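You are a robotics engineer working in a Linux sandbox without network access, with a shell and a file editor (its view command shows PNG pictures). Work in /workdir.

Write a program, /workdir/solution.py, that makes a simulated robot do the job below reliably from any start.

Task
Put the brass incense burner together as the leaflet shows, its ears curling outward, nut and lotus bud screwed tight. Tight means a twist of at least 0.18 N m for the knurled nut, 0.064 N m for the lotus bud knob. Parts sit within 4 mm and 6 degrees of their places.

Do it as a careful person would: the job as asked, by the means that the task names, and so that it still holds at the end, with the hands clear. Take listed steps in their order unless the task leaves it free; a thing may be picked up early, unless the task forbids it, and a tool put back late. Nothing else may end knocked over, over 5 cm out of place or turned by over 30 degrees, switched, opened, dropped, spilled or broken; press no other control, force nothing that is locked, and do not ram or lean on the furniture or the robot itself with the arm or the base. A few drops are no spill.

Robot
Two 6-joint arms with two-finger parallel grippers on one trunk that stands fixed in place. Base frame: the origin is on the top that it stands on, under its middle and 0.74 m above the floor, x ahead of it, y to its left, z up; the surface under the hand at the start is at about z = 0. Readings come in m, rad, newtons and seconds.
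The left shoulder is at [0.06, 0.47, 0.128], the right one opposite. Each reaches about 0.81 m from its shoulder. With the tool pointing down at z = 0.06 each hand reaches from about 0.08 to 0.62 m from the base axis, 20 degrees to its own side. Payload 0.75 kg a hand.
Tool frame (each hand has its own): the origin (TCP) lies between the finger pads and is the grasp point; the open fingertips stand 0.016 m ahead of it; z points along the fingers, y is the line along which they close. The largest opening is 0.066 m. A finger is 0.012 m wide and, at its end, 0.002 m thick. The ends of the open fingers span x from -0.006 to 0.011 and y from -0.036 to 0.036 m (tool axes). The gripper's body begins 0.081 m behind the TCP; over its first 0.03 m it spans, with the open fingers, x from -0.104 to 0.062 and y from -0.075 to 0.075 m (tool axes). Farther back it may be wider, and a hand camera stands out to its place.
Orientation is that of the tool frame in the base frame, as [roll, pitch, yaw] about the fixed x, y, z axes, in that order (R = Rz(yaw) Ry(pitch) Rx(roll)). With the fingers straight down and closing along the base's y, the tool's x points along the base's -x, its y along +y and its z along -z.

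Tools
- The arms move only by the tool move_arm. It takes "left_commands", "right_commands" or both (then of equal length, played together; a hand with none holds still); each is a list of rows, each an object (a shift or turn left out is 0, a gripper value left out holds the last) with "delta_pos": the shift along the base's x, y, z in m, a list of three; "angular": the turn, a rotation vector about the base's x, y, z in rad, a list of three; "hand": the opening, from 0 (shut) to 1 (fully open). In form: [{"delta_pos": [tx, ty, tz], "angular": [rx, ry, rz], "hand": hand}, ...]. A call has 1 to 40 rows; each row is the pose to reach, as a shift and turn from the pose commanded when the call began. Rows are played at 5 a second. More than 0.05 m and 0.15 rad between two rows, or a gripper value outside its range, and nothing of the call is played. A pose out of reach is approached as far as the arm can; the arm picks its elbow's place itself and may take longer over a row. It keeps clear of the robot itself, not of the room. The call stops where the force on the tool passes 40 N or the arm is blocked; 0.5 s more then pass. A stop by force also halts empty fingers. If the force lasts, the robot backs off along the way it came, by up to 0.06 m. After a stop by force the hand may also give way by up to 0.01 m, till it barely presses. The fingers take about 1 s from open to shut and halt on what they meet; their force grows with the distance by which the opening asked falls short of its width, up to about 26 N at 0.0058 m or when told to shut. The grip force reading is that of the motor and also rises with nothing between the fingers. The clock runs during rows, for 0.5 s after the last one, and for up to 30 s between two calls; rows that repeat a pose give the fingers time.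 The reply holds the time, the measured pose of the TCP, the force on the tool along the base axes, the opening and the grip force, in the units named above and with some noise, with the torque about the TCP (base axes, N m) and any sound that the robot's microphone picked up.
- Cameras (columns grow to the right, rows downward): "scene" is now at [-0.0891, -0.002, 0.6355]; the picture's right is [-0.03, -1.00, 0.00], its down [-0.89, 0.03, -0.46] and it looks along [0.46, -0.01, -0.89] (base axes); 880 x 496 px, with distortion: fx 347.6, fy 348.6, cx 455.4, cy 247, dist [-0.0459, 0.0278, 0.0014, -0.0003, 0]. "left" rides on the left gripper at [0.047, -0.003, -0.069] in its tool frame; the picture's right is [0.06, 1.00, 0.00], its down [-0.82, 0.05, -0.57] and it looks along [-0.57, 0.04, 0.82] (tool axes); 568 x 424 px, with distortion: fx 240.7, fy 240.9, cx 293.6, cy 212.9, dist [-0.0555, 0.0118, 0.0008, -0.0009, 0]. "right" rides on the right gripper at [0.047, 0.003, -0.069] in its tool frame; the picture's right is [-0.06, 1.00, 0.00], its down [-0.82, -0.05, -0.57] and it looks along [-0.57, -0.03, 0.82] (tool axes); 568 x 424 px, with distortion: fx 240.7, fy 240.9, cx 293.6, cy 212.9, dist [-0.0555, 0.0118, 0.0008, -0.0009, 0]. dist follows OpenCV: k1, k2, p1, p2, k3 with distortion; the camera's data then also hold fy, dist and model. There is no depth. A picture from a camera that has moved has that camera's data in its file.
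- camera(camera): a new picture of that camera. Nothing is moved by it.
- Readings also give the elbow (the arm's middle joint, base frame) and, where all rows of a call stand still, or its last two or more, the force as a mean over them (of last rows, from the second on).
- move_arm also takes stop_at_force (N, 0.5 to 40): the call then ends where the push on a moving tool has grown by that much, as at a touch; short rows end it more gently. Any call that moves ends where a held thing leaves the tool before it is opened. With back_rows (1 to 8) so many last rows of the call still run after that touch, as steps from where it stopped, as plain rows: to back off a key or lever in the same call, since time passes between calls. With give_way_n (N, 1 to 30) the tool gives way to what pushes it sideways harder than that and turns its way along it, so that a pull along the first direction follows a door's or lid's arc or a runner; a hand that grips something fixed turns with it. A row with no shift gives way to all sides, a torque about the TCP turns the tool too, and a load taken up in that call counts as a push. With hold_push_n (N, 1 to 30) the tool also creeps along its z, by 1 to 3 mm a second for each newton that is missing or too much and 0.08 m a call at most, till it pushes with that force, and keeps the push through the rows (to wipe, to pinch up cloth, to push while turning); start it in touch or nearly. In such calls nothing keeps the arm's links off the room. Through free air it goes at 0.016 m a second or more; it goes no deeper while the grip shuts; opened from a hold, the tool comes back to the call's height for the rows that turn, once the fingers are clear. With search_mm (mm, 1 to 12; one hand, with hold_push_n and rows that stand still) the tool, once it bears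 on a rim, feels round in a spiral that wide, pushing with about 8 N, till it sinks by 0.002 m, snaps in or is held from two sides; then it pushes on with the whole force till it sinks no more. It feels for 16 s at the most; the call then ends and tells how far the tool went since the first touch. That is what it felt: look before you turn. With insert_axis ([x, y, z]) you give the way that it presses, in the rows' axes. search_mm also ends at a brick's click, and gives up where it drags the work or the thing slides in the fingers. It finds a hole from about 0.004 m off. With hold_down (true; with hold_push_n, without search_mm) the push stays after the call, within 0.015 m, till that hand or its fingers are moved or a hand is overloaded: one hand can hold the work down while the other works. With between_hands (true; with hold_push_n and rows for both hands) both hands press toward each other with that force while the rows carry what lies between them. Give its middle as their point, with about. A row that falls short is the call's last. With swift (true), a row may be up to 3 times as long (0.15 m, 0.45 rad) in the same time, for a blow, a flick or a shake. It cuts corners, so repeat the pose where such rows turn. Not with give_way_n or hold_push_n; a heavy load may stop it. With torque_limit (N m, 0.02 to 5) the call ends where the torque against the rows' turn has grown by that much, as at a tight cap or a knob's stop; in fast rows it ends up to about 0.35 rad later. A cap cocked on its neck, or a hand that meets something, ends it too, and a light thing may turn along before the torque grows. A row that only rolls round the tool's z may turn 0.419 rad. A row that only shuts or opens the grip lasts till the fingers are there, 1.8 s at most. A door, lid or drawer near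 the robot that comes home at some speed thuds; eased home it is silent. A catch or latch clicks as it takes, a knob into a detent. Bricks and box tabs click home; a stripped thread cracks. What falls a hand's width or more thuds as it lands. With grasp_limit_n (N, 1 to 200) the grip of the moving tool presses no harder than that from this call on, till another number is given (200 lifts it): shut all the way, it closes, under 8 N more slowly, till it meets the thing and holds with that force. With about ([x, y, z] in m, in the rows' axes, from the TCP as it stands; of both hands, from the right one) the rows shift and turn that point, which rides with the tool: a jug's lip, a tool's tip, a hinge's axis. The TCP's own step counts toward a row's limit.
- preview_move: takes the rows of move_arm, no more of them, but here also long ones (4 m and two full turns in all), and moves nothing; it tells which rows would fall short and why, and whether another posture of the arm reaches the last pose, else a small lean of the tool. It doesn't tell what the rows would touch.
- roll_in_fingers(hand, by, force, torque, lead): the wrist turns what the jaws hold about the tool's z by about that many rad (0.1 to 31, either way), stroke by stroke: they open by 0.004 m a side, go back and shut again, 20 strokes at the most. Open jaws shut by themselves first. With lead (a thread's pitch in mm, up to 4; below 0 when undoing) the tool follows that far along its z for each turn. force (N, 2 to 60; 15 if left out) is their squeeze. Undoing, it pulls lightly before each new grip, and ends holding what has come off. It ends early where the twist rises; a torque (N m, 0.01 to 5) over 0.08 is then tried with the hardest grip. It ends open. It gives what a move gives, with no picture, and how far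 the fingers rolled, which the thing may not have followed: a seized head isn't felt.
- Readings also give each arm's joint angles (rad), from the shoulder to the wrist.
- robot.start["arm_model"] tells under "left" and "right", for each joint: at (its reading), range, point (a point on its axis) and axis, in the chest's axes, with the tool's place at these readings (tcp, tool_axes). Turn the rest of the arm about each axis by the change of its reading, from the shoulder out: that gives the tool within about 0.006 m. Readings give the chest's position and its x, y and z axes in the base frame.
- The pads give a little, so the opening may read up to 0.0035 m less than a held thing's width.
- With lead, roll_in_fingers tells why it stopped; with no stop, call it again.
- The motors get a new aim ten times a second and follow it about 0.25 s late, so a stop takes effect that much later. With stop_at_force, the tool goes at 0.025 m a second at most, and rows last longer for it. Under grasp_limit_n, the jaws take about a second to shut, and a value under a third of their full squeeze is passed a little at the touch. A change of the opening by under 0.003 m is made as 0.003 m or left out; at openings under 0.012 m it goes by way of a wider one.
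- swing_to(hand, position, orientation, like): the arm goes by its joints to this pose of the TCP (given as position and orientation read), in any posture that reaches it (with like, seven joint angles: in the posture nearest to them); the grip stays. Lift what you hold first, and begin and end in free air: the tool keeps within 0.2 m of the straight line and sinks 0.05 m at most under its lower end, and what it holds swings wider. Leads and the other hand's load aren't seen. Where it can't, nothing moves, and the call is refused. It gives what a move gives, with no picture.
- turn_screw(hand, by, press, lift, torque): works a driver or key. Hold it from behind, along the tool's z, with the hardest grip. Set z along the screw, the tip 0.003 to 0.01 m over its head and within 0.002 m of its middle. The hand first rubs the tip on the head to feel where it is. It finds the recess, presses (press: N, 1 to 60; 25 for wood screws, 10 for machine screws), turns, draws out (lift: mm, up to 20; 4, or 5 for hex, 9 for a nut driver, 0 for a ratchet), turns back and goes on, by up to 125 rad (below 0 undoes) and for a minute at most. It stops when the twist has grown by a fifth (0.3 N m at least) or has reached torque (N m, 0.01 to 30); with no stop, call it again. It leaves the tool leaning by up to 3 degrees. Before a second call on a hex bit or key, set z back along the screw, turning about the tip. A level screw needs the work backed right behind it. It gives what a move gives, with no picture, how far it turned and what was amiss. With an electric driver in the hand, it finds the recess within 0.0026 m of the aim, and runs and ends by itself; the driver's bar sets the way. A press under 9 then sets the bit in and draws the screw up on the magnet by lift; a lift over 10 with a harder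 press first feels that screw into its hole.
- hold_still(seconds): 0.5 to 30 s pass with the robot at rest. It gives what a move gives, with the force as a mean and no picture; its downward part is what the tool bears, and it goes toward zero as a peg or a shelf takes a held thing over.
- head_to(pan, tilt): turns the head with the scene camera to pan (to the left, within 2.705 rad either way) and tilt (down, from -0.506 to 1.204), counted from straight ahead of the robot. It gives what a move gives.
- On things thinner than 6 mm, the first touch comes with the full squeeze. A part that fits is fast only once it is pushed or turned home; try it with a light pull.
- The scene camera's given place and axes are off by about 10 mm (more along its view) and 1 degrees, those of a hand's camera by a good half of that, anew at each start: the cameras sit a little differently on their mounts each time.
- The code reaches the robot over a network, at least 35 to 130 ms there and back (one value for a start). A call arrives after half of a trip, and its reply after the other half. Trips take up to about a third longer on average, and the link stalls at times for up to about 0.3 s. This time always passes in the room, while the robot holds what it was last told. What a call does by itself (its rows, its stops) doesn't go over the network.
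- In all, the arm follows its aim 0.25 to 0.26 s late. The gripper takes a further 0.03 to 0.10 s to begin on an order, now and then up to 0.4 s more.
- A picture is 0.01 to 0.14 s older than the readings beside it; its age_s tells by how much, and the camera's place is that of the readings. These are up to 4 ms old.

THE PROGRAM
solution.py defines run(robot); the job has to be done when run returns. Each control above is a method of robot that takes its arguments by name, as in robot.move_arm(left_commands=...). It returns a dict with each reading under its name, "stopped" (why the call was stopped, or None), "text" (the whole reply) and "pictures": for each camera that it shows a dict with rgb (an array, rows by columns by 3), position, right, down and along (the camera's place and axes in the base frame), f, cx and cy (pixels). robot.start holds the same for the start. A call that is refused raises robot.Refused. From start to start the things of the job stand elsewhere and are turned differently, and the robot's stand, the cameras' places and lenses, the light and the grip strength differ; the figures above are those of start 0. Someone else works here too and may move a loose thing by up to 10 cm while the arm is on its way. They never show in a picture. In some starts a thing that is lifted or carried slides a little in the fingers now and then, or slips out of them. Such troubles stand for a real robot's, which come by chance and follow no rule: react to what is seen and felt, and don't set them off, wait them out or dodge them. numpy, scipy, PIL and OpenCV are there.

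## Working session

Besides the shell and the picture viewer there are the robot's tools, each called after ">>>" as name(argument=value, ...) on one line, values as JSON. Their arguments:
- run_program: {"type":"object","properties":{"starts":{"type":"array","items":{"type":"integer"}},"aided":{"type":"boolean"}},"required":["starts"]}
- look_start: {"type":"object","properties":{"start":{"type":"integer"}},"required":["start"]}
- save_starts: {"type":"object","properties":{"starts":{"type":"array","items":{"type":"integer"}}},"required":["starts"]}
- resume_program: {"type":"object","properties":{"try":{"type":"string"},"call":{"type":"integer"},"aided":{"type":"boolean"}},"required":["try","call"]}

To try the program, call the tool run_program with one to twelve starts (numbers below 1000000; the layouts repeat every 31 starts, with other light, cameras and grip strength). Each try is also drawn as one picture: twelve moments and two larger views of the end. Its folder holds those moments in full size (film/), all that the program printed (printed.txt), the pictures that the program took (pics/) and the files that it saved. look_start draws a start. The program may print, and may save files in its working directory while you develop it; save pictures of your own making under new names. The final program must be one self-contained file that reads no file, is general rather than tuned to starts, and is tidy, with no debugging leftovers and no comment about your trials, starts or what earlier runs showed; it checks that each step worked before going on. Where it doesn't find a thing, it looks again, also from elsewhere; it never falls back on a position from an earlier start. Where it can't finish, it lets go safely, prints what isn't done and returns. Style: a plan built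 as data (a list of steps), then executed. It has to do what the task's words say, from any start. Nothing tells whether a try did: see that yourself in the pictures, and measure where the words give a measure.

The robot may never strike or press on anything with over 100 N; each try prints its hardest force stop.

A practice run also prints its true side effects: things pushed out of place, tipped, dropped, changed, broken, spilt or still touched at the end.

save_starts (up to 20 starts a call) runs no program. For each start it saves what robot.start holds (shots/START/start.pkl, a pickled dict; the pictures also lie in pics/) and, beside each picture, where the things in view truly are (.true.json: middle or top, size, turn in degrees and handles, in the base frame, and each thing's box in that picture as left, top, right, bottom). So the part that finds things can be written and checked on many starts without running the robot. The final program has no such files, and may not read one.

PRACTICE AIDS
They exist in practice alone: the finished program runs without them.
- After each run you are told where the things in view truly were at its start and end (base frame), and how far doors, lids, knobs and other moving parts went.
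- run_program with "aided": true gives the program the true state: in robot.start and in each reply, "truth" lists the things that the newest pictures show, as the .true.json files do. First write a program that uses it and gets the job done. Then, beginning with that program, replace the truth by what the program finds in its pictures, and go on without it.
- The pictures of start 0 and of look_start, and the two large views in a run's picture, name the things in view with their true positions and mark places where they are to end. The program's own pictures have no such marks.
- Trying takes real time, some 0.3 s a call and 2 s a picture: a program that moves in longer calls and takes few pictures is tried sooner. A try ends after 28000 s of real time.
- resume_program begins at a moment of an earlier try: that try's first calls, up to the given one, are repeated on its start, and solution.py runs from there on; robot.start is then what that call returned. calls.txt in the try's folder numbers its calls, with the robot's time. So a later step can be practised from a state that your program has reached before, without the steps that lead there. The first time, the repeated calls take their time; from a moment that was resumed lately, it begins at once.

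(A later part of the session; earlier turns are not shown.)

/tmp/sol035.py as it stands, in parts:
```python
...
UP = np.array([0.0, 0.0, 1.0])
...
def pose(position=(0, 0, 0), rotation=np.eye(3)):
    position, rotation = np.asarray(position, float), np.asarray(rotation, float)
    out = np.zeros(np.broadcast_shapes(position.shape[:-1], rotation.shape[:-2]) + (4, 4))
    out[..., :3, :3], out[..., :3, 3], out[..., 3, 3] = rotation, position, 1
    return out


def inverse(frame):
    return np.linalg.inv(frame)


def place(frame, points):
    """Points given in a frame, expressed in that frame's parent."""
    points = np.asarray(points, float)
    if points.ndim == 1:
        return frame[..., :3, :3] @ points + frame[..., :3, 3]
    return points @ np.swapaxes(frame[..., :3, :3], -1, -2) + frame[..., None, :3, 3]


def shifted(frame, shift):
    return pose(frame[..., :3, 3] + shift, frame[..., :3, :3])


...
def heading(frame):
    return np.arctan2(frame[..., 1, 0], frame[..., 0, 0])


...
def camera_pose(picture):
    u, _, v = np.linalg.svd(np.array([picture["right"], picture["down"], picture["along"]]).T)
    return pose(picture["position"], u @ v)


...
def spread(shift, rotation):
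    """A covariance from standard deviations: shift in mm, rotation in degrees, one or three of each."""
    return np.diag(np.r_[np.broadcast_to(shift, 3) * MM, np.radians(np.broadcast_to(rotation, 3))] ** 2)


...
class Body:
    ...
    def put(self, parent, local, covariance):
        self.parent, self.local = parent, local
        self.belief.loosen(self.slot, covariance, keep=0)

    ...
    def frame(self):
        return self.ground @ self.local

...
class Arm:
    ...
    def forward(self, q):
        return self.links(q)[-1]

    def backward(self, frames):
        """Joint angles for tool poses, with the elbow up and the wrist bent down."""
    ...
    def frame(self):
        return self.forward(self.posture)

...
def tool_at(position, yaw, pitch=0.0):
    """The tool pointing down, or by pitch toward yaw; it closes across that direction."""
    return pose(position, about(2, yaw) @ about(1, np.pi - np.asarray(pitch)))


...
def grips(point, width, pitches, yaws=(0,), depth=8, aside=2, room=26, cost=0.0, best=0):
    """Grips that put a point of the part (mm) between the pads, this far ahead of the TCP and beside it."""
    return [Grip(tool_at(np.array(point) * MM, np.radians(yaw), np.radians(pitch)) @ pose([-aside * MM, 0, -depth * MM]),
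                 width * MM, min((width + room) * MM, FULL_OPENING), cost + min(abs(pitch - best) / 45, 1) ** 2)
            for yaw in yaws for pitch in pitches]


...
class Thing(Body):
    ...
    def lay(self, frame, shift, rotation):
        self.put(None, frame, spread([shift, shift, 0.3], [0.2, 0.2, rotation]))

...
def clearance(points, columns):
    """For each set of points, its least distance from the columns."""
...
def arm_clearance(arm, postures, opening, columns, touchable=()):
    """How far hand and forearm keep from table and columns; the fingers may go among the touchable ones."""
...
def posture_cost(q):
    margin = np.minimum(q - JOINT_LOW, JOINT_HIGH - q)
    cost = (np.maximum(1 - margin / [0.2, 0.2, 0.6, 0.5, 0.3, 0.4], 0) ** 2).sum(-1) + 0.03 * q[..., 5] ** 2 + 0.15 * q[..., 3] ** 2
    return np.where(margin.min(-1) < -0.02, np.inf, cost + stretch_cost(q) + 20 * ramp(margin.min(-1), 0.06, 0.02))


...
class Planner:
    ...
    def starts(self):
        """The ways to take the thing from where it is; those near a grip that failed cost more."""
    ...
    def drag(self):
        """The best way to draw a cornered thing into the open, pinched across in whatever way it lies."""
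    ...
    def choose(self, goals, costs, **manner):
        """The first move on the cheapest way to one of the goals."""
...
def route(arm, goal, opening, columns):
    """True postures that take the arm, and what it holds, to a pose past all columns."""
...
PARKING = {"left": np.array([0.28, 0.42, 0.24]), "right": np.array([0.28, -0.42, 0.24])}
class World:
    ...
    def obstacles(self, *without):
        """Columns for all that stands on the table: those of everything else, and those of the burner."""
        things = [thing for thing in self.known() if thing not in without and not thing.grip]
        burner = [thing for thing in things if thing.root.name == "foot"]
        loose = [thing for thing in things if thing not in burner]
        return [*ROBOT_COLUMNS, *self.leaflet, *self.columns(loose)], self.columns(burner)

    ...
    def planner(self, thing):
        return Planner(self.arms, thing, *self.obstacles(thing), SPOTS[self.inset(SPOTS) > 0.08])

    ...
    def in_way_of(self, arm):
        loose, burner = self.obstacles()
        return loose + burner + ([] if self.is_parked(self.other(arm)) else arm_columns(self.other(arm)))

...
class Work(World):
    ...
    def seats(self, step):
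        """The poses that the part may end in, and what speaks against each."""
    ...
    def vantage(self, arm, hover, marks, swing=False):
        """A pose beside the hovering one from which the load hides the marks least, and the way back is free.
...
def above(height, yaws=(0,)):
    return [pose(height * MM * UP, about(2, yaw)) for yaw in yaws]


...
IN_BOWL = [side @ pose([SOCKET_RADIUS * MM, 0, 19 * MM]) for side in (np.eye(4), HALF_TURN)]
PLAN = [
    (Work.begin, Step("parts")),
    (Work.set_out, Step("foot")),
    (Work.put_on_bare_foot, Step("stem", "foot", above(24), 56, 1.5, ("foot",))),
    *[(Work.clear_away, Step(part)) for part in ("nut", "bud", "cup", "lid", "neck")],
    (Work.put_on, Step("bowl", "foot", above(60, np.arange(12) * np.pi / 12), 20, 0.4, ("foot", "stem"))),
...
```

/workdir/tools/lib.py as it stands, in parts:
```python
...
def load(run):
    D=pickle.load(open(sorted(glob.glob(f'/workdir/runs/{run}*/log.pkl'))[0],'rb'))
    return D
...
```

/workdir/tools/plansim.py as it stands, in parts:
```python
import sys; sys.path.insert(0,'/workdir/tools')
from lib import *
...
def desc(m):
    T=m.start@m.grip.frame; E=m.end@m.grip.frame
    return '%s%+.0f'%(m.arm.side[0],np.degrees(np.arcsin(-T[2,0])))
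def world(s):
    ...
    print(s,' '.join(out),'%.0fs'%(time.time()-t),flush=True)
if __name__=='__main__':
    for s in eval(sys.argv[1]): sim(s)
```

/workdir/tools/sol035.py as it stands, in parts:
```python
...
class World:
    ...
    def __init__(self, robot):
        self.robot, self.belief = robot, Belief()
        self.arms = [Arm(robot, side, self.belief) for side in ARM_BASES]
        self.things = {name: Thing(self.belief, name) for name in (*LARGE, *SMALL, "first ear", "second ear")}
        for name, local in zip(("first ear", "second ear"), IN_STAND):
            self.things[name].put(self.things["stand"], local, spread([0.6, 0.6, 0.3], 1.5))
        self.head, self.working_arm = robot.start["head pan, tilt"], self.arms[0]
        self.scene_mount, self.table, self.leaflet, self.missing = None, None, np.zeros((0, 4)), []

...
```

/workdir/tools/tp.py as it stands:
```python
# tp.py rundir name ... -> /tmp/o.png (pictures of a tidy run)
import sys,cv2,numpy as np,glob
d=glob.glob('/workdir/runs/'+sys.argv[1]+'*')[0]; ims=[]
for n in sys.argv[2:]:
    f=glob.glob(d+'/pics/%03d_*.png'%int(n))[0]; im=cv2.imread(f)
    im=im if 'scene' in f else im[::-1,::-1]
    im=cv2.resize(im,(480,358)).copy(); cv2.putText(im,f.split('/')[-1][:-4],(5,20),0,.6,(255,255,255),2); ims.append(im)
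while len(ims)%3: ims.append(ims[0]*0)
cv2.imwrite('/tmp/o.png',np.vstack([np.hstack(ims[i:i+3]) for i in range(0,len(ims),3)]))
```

```bash
cd /workdir; cat > /tmp/r192.py <<'EOF'
import sys; sys.path.insert(0,'/workdir/tools')
from plansim import *
w=world(192%31); T=w.things
T['foot'].lay(pose([.187,-.07,0]),1,1)
T['stem'].put(T['foot'],above(24)[0],spread(1,1)); T['bowl'].put(T['foot'],above(60,[np.radians(-77)])[0],spread(1,1))
T['nut'].put(T['foot'],above(63.5)[0],spread(1,1))
for n,l in zip(('first ear','second ear'),IN_BOWL): T[n].put(T['bowl'],l,spread(1,1))
T['neck'].put(T['bowl'],above(49.6)[0],spread(1,1))
def main():
    arm=w.arms[1]; pic=json.load(open('/workdir/runs/035_start192/pics/485_right.json'))
    tool=camera_pose(pic)@inverse(arm.mount); arm.reading=arm.backward(tool); arm.width=.055
    la=w.arms[0]; la.reading=la.backward(tool_at(PARKING['left'],0))
    cup=T['cup']; g=cup.kind.grips[2]; cup.put(arm,inverse(g.frame),spread(1,1)); cup.grip=g; arm.load=cup
    print('tool',tool[:3,3],'cup',cup.frame[:3,3],np.round(arm.posture,2))
    step=[s for a,s in PLAN if s.part=='cup' and s.support][0]
    m=w.planner(cup).choose(*w.seats(step),lift=step.lift,on_burner=True)
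    hover=shifted(m.end,step.lift*UP)@inverse(cup.local); v=w.vantage(arm,hover,[T['neck']])
    print('hover',hover[:3,3],'vantage',v[:3,3],np.degrees(heading(v)),np.degrees(heading(tool)))
    P=route(arm,v,arm.width,w.in_way_of(arm)); cols=w.obstacles()[1]
    for q in P:
        f=arm.forward(q); c=place(f@cup.local,cup.shape.corners)
        print(np.round(f[:3,3],3),'%.0f'%np.degrees(heading(f)),'hand %.0f cup %.0f'%(1e3*arm_clearance(arm,q,.055,cols),1e3*clearance(c,cols)))
if __name__=='__main__': main()
EOF
python /tmp/r192.py
```

```text
tool [ 0.25 -0.24  0.07] cup [ 0.25 -0.24  0.03] [ 0.86 -0.06  2.19  0.02  1.    0.11]
hover [ 0.19 -0.07  0.2 ] vantage [ 0.25 -0.07  0.23] -99.50000000000001 -137.67697284909744
[ 0.26 -0.24  0.1 ] -138 hand 14 cup 52
[ 0.26 -0.24  0.12] -138 hand 29 cup 51
[ 0.26 -0.24  0.14] -138 hand 37 cup 51
[ 0.26 -0.24  0.17] -138 hand 40 cup 51
[ 0.26 -0.24  0.2 ] -138 hand 47 cup 52
[ 0.25 -0.24  0.22] -138 hand 55 cup 54
[ 0.26 -0.23  0.23] -134 hand 50 cup 43
[ 0.26 -0.21  0.23] -130 hand 54 cup 35
[ 0.26 -0.19  0.23] -126 hand 57 cup 28
[ 0.26 -0.17  0.23] -122 hand 59 cup 30
[ 0.26 -0.15  0.24] -119 hand 61 cup 32
[ 0.26 -0.14  0.24] -115 hand 62 cup 32
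[ 0.26 -0.12  0.24] -111 hand 62 cup 33
[ 0.26 -0.1   0.24] -107 hand 61 cup 37
[ 0.25 -0.09  0.23] -103 hand 65 cup 41
[ 0.25 -0.07  0.23] -100 hand 67 cup 52
```

```bash
cd /workdir; python tools/tp.py 035_start200 216 225 228 240 248 249 259 280 282 285 289 292; cp /tmp/o.png /tmp/o2.png
```

```text
(no output)
```

View /tmp/o2.png

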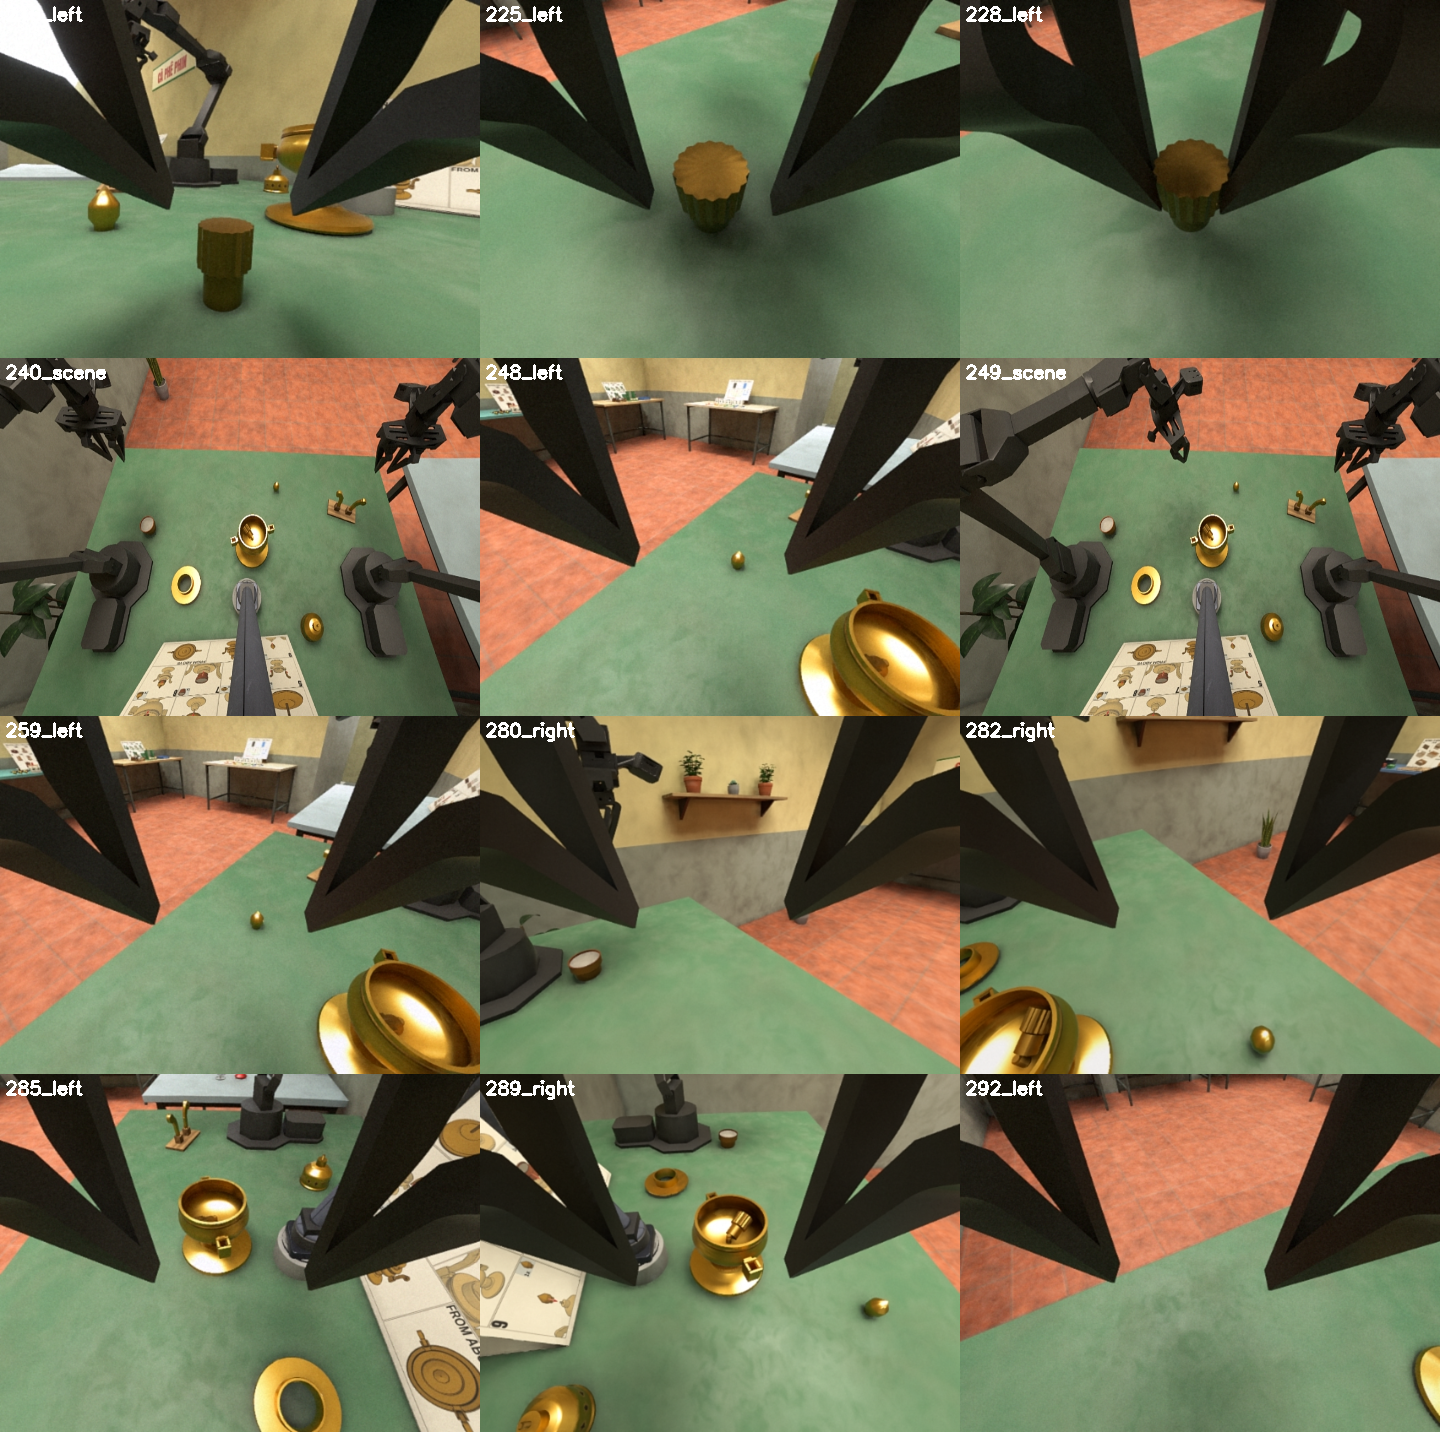

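```bash
cd /workdir; cat /tmp/v3.py; cat > /tmp/r192b.py <<'EOF'
import sys; sys.path.insert(0,'/tmp')
from r192 import *
cup=T['cup']; cup.lay(pose([.217,-.185,0]),1,1)
for a in w.arms: a.reading=a.backward(tool_at(PARKING[a.side],0))
pl=w.planner(cup); s=pl.starts(); print(np.sort(s.cost)[:5]); m=pl.drag(); print('drag',m.cost,desc(m))
print(np.round(np.array(pl.burner),3))
for arm in w.arms:
  for pitch in (-60,-45,-30,0,30,45,60,75):
    yaw=np.arange(24)*np.pi/12
    tools=tool_at(np.array([.217,-.185,.032]),yaw,np.radians(pitch)+0*yaw)@pose([-.002,0,-.008]); q=arm.backward(tools)
    pc=posture_cost(q); room=arm_clearance(arm,q,.066,pl.columns+pl.burner)
    print(arm.side,pitch,' '.join('%d:%.0f/%.0f'%(np.degrees(y),p,1e3*r) for y,p,r in zip(yaw,pc,room) if r>-.004))
EOF
python /tmp/r192b.py; nproc
```

```text
import sys; sys.path.insert(0,'/workdir/tools')
from plansim import *
ST=pickle.load(open('/tmp/vstates.pkl','rb'))
st0=pickle.load(open('/workdir/shots/0/start.pkl','rb'))
def cases(part,layouts=range(31),n=3):
    for s in layouts:
        for step,things,leaf,ways in ST[s]:
            if step['part']!=part: continue
            for side,g,end,tot in ways[:n]:
                w=Work(R(st0)); w.leaflet=leaf; step_=Step(**step)
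                for nm,(p,l) in things.items(): w.things[nm].put(p and w.things[p],l,spread(1,1))
                arm=[a for a in w.arms if a.side==side][0]; grip=Grip(**g); th=w.things[part]
                th.put(arm,inverse(grip.frame),spread(1,1)); th.grip=grip; arm.load=th; arm.width=grip.width
                yield s,w,arm,shifted(end,step_.lift*UP)@grip.frame,[w.things[m] for m in step_.marks]
if __name__=='__main__':
  for s,w,arm,hover,marks in cases('bowl',[27,1,16,10],1):
    print(s,arm.side,arm.backward(hover),'reach',np.linalg.norm((hover[:3,3]-arm.shoulder)[:2]).round(3))
    loose,burner=w.obstacles(); rows=[]
    for roll in (0,.8,-.8,1.5,-1.5):
      best=[]
      for radius in (0,.03,.06,.09,.12,.15):
        for rise in (0,.03):
          for a in np.arange(8 if radius else 1)*np.pi/4:
            off=about(2,a)@[radius,0,rise]
            tools=np.array([turned(shifted(hover,off*[sh,sh,1]),roll*sh*UP,shifted(hover,off*[sh,sh,1])[:3,3]) for sh in (1,.5,0)])
            q=arm.backward(tools); room=np.minimum(arm_clearance(arm,q,arm.width,loose+burner),clearance(place(tools@arm.load.local,arm.load.shape.corners),loose+burner))
            c=(posture_cost(q)+tight_cost(room+.005)).max()
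            if np.isfinite(c): n=w.shows(arm,tools[0],marks); best.append((round(.3*c-6*np.sqrt(n/230)+20*np.linalg.norm(off),1),int(n),radius,rise,int(np.degrees(a)),round(c,1)))
      print('  roll',roll,[tuple(map(float,b)) for b in sorted(best)[:2]],'| most',[tuple(map(float,b)) for b in sorted(best,key=lambda b:-b[1])[:1]])
[2.26 2.55 3.37 4.39 4.46]
drag 1.6453543637308805 r-38
[[ 0.19 -0.07  0.01  0.08]
 [ 0.19 -0.07  0.07  0.02]
 [ 0.19 -0.07  0.05  0.12]
 [ 0.19 -0.07  0.06  0.1 ]
 [ 0.2  -0.13  0.01  0.1 ]
 [ 0.2  -0.15  0.01  0.1 ]
 [ 0.21 -0.14  0.01  0.1 ]
 [ 0.2  -0.14  0.01  0.1 ]
 [ 0.17 -0.01  0.01  0.1 ]
 [ 0.17  0.01  0.01  0.1 ]
 [ 0.16 -0.    0.01  0.1 ]
 [ 0.18  0.    0.01  0.1 ]
 [ 0.2  -0.12  0.01  0.09]
 [ 0.17 -0.02  0.01  0.09]
 [ 0.19 -0.07  0.05  0.12]
 [ 0.19 -0.07  0.03  0.14]
 [ 0.19 -0.07  0.03  0.06]
 [ 0.19 -0.07  0.01  0.1 ]
 [ 0.21 -0.16  0.01  0.16]
 [ 0.2  -0.15  0.01  0.16]
 [ 0.2  -0.14  0.01  0.13]
 [ 0.17  0.02  0.01  0.16]
 [ 0.17  0.01  0.01  0.16]
 [ 0.17  0.    0.01  0.13]]
left -60 
left -45 
left -30 
left 0 
left 30 
left 45 
left 60 
left 75 
right -60 
right -45 224:1/1 239:inf/7 255:2/13 270:1/20 285:0/26 300:0/25 315:0/18 330:0/11 344:0/4
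right -30 195:0/-4 255:8/-0 270:0/7 285:0/13 300:0/11 315:0/5 330:0/-2
right 0 14:0/-1 75:0/1 135:0/3 195:0/-3 255:5/0 270:0/0 300:0/-3 315:0/0
right 30 14:0/-4 75:5/-1 90:0/6 105:0/12 119:0/7 135:0/4 150:0/-2
right 45 45:1/2 59:inf/7 75:2/9 90:1/10 105:0/16 119:0/14 135:0/9 150:0/9 165:0/5 180:0/-3
right 60 45:16/2 59:inf/7 75:23/14 90:2/20 105:1/21 119:0/21 135:0/19 150:0/12 165:0/5 180:0/-3 195:0/-4
right 75 14:17/-1 45:inf/-1 59:inf/-1 75:inf/-1 90:inf/-1 105:22/-1 119:1/-1 135:1/-1 150:0/-1 165:0/-1 180:1/-3 195:6/-3
2
```

```bash
cd /workdir; cat /tmp/scn.py; cat /tmp/t4.py; cat tools/devrig.py; python tools/tp.py 035_start192 522 539 541 543 544 547
```

```text
import sys; sys.path.insert(0,'/workdir/tools')
from lib import *
def pic_file(f):
    j=json.load(open(f[:-4]+'.json')); j['rgb']=cv2.imread(f)[...,::-1].copy(); return j
def scene_of(picture):
    frame=camera_pose(picture)
    others = sum((TURRET.at(base) for base in ARM_BASES.values()), Shape(box(-60, 0, 60, 61, 62)))
    fit = Fit(View(picture, stuff="robot"), LANDMARKS, np.eye(4), spread([10, 10, 16], 0.9), others).run()
    return View(picture, inverse(fit.frame)@frame)
if __name__=='__main__':
    v=scene_of(pic_file(sys.argv[1])); s=Survey(v)
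    for w,p in s.patches: print(w.round(3),p)
    for n in LARGE_TO_SMALL[3:]:
        k=KINDS[n]; c=s.candidates(k.shape,k.rests[0],k.yaws(k.rests[0],16))
        print(n,[(round(sc,2),tuple((f[:2,3]*1e3).round().tolist())) for sc,f in sorted(c,key=lambda x:-x[0])])
    im=v.rgb[...,::-1].copy(); o=np.vstack([im,np.dstack([s.mask*255]*3)]); cv2.imwrite('/tmp/o.png',cv2.resize(o,None,fx=1.3,fy=1.3))
def run(robot):
    w = rig(robot,('029_start100','put_in_socket first ear'))
    for arm in w.arms: arm.read(robot.start)
    steps(w,10,12)

# ---- dev only
import pickle as _pk, time as _time, traceback as _tb, copy as _cp
np.set_printoptions(precision=1, suppress=True, linewidth=220)
class Recorder:
    def __init__(s, robot):
        s._r = robot; s.start = robot.start; s.Refused = robot.Refused; s.log = [('start', None, robot.start)]; s.truth = {}; s.notes = []; s.states = {}; s.t = 0; s.held = set()
        s._note(robot.start)
    def _note(s, r):
        s.t = r.get('t', s.t); ears = []
        for o in r.get('truth', []):
            n = o['name'].split()[-1].replace('knob', 'bud')
            if n == 'ear': ears.append(o)
            else:
                old = s.truth.get(n); s.truth[n] = o
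                if old and n not in s.held and np.linalg.norm(np.subtract(old['centre'], o['centre'])) > .012: say('JUMP', n, old['centre'], o['centre'], 'tilt', o['tilt'])
        if ears: s.truth['ears'] = ears
    def __getattr__(s, name):
        f = getattr(s._r, name)
        def call(**k):
            r = f(**k); s._note(r)
            q = dict(r)
            if q.get('pictures'): q['pictures'] = {c: dict(p, rgb=None, png=cv2.imencode('.jpg', p['rgb'][..., ::-1], [cv2.IMWRITE_JPEG_QUALITY, 97, cv2.IMWRITE_JPEG_SAMPLING_FACTOR, cv2.IMWRITE_JPEG_SAMPLING_FACTOR_444])[1]) for c, p in q['pictures'].items()}
            s.log.append((name, k, q))
            odd = [l for l in r['text'].split('\n') if ':' not in l or l.split(':')[0].strip() in ('heard', 'stopped', 'note')]
            if name != 'camera' and (r.get('stopped') or odd): say('!!', name, r.get('stopped'), odd)
            return r
        return call
    def save(s): _pk.dump(dict(log=s.log, notes=s.notes, states=s.states), open('log.pkl', 'wb')); print('\n' * 3 + ' ' * 2000)
REC = None
def say(*a): print('[%d %.0fs]' % (len(REC.log) - 1, REC.t), *a)
def true_of(th):
    if 'ear' in th.name: return min(REC.truth.get('ears', []), key=lambda o: np.linalg.norm(o['centre'] - th.middle), default=None)
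    return REC.truth.get(th.name)
def true_err(th):
    o = true_of(th)
    return '' if o is None else 'err %s tilt %d' % ((th.middle - o['centre']) * 1e3, o['tilt'])
def dump(w):
    ref = lambda p: None if p is None else getattr(p, 'name', None) or p.side
    return _cp.deepcopy(dict(P=w.belief.covariance, leaflet=w.leaflet, table=w.table, scene=w.scene_mount, head=w.head,
        things={n: (ref(t.parent), t.local, t.inspected, t.grip and vars(t.grip), t.seated) for n, t in w.things.items()},
        arms=[({k: v for k, v in vars(a).items() if isinstance(v, (np.ndarray, float))}, a.camera.local) for a in w.arms]))
def restore(robot, S):
    w = Work(robot); w.belief.covariance, w.leaflet, w.scene_mount, w.head = S['P'], S['leaflet'], S['scene'], S['head']
    w.table = S.get('table', np.array([[1., 0, -.5]]))
    by = {**w.things, **{a.side: a for a in w.arms}, None: None}
    for n, (p, l, i, g, *z) in S['things'].items():
        w.things[n].seated = bool(z and z[0])
        t = w.things[n]; t.parent, t.local, t.inspected, t.grip = by[p], l, i, g and Grip(**g)
        if g: t.parent.load = t
    for a, (d, c) in zip(w.arms, S['arms']): vars(a).update(d); a.camera.local = c
    return w
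def mark(w, tag): REC.states[tag] = (len(REC.log) - 1, dump(w)); say('== mark', tag)
def _wrap(cls, name, before=None, after=None):
    f = getattr(cls, name)
    def g(self, *a, **k):
        if before: before(self, *a, **k)
        r = f(self, *a, **k)
        if after: after(r, self, *a, **k)
        return r
    setattr(cls, name, g)
def _fit(fit, w, arm, view, th, **k):
    d, N = w.evidence(th, fit); s = w.belief.surprise(w.sight_line(arm, th), d, N)
    REC.notes.append(dict(call=len(REC.log) - 1, name=th.name, cam=view.frame, tool=arm.frame, width=arm.width, expected=fit.expected, frame=fit.frame, q=fit.quality, n=fit.count, s=s, prior=np.linalg.inv(fit.belief),
                          hands=[(a.width, a.frame) for a in w.arms], held=bool(th.grip), world={t.name: t.frame for t in w.known()}, grips=[t.name for t in w.known() if t.grip], noise=N, d=d))
    dd = fit.departure(fit.frame)
    say('   fit %s %s q %.2f n %d s %.0f' % (arm.side[0], th.name, fit.quality, fit.count, s), dd[:3] * 1e3, np.degrees(dd[3:]))
def _look(seen, w, arm, *things, **k):
    if REC.truth and things: say('      ', ' | '.join('%s %s' % (t.name, true_err(t)) for t in things))
def trace():
    _wrap(World, 'fit', after=_fit); _wrap(World, 'look', after=_look)
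    _wrap(Work, 'take', before=lambda w, th, m: say('TAKE', th.name, m.arm.side, 'pitch %.0f' % np.degrees(np.arcsin(-(m.start @ m.grip.frame)[2, 0])), 'cost %.1f' % m.cost, 'final' if m.final else 'relay'))
    _wrap(Work, 'attach', before=lambda w, arm, th, g, h: say('  gripped width %.1f' % (arm.width * 1e3), 'off', (inverse(arm.frame) @ th.frame @ h)[:3, 3] * 1e3))
    _wrap(Work, 'attach', after=lambda r, w, a, th, *x: setattr(REC, 'held', {th.name}))
    _wrap(Work, 'slide', before=lambda w, th, m: say('SLIDE', m.arm.side, m.start[:2, 3] * 1e3, m.end[:2, 3] * 1e3, 'pitch %.0f' % np.degrees(np.arcsin(-(m.start @ m.grip.frame)[2, 0])), 'cost %.1f' % m.cost), after=lambda r, w, th, m: say('slid', th.middle * 1e3, true_err(th)))
    _wrap(World, 'post_watcher', after=lambda r, w, a, f: say('WATCHER', r and (inverse(f) @ r.camera.frame)[:3, 3] * 1e3))
    _wrap(Work, 'set_down', before=lambda w, th, f, *a: say('SET DOWN', th.name, f[:3, 3] * 1e3))
    _wrap(Work, 'fit_in', before=lambda w, st, m: say('FIT IN', st.part))
    _wrap(Work, 'lower', after=lambda r, w, arm, aim, h, lo, *a, **k: say('  lower from %.1f to %.1f: at %.1f' % (h * 1e3, lo * 1e3, r * 1e3), 'side', (arm.frame - aim)[:2, 3] * 1e3, 'F', np.array(arm.reply[arm.side + '_wrist_force'])))
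    _wrap(Work, 'feel_tip', after=lambda r, w, a, s, aim: say('  felt', true_err(a.load), '|', true_err(s)))
    _wrap(World, 'inspect', after=lambda r, w, th: say('inspected', th.name, true_err(th), 'yaw %.0f' % np.degrees(heading(th.frame @ pose(rotation=about(2, np.pi / 2))) - np.pi / 2), (true_of(th) or {}).get('yaw')))
    _wrap(World, 'pick_out', after=lambda r, w, sv, t, least: say('found', least, r, t.name, r and true_err(t)))
    _wrap(World, 'find_sockets', before=lambda w: say('SOCKETS from %.1f' % np.degrees(heading(w.things['bowl'].frame))), after=lambda r, w: say('SOCKETS to %.1f' % np.degrees(heading(w.things['bowl'].frame)), REC.truth.get('bowl', {}).get('yaw')))
    _wrap(World, 'look_in_hollows', after=lambda r, w, t: say('HOLLOW', t.name, r))
    _wrap(World, 'lose', before=lambda w, t: say('LOSE', t.name, _tb.extract_stack()[-3].name))
    _wrap(Work, 'back_out', before=lambda w: say('BACK OUT'))
    _wrap(Trouble, '__init__', before=lambda e, *a: say('TROUBLE', *a, [f.name for f in _tb.extract_stack()[-8:-2] if f.name != 'g']))
    _wrap(Work, 'fit_in', before=lambda w, st, m: mark(w, 'in ' + st.part))
    _wrap(Work, 'tighten', before=lambda w, a, st, *x: mark(w, 'tighten ' + st.part))
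    _wrap(World, 'calibrate', after=lambda r, w, a: say('mount', a.side, r, (a.camera.local - a.mount)[:3, 3] * 1e3))
    _wrap(Arm, 'twist', after=lambda r, a, to, *x, **k: say('  twist', k, r, 'roll %.3f cmd %.3f' % (a.reading[5], a.backward(a.command)[5]), 'z %.1f' % (a.frame[2, 3] * 1e3), 'F', np.array(a.reply[a.side + '_wrist_force']), 'Tz %.2f' % (a.read_tool[:3, 2] @ a.reply[a.side + '_wrist_torque']), 'w %.1f' % (a.width * 1e3)))
    _wrap(Work, 'regrip', after=lambda r, w, a, st, *x: say('  regrip', 'h %.1f' % (w.things[st.part].local[2, 3] * 1e3), 'in hand', (inverse(a.frame) @ w.things[st.part].frame)[:3, 3] * 1e3, 'w %.1f' % (a.width * 1e3), {n: (REC.truth[n]['centre'][2], REC.truth[n]['yaw']) for n in (st.part, *st.marks, 'foot') if n in REC.truth}))
def rig(robot, resume=None):
    global REC
    REC = Recorder(robot); trace()
    if resume:
        import glob
        D = _pk.load(open(sorted(glob.glob('/workdir/runs/%s*/log.pkl' % resume[0]))[0], 'rb'))
        REC.start = dict(D['log'][0][2], **{k: v for k, v in robot.start.items() if k != 'pictures'}); REC.log[0] = ('start', None, REC.start)
        return restore(REC, D['states'][resume[1]][1])
    return Work(REC)
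def steps(w, first=0, last=99):
    try:
        for act, step in PLAN[first:last]:
            mark(w, act.__name__ + ' ' + step.part)
            try: w.perform(getattr(Work, act.__name__), step)
            except Trouble:
                if act.__name__ not in ('set_out', 'clear_away'): raise
        say('ALL DONE')
    except Trouble: say('GIVEN UP')
    except Exception: say('CRASH', _tb.format_exc()[-900:])
    REC.save()
    try: w.missing.clear(); w.perform(Work.finish, None); REC.camera(camera='scene')
    except Exception: say('FINISH FAILED', _tb.format_exc()[-600:])
    REC.save()
```

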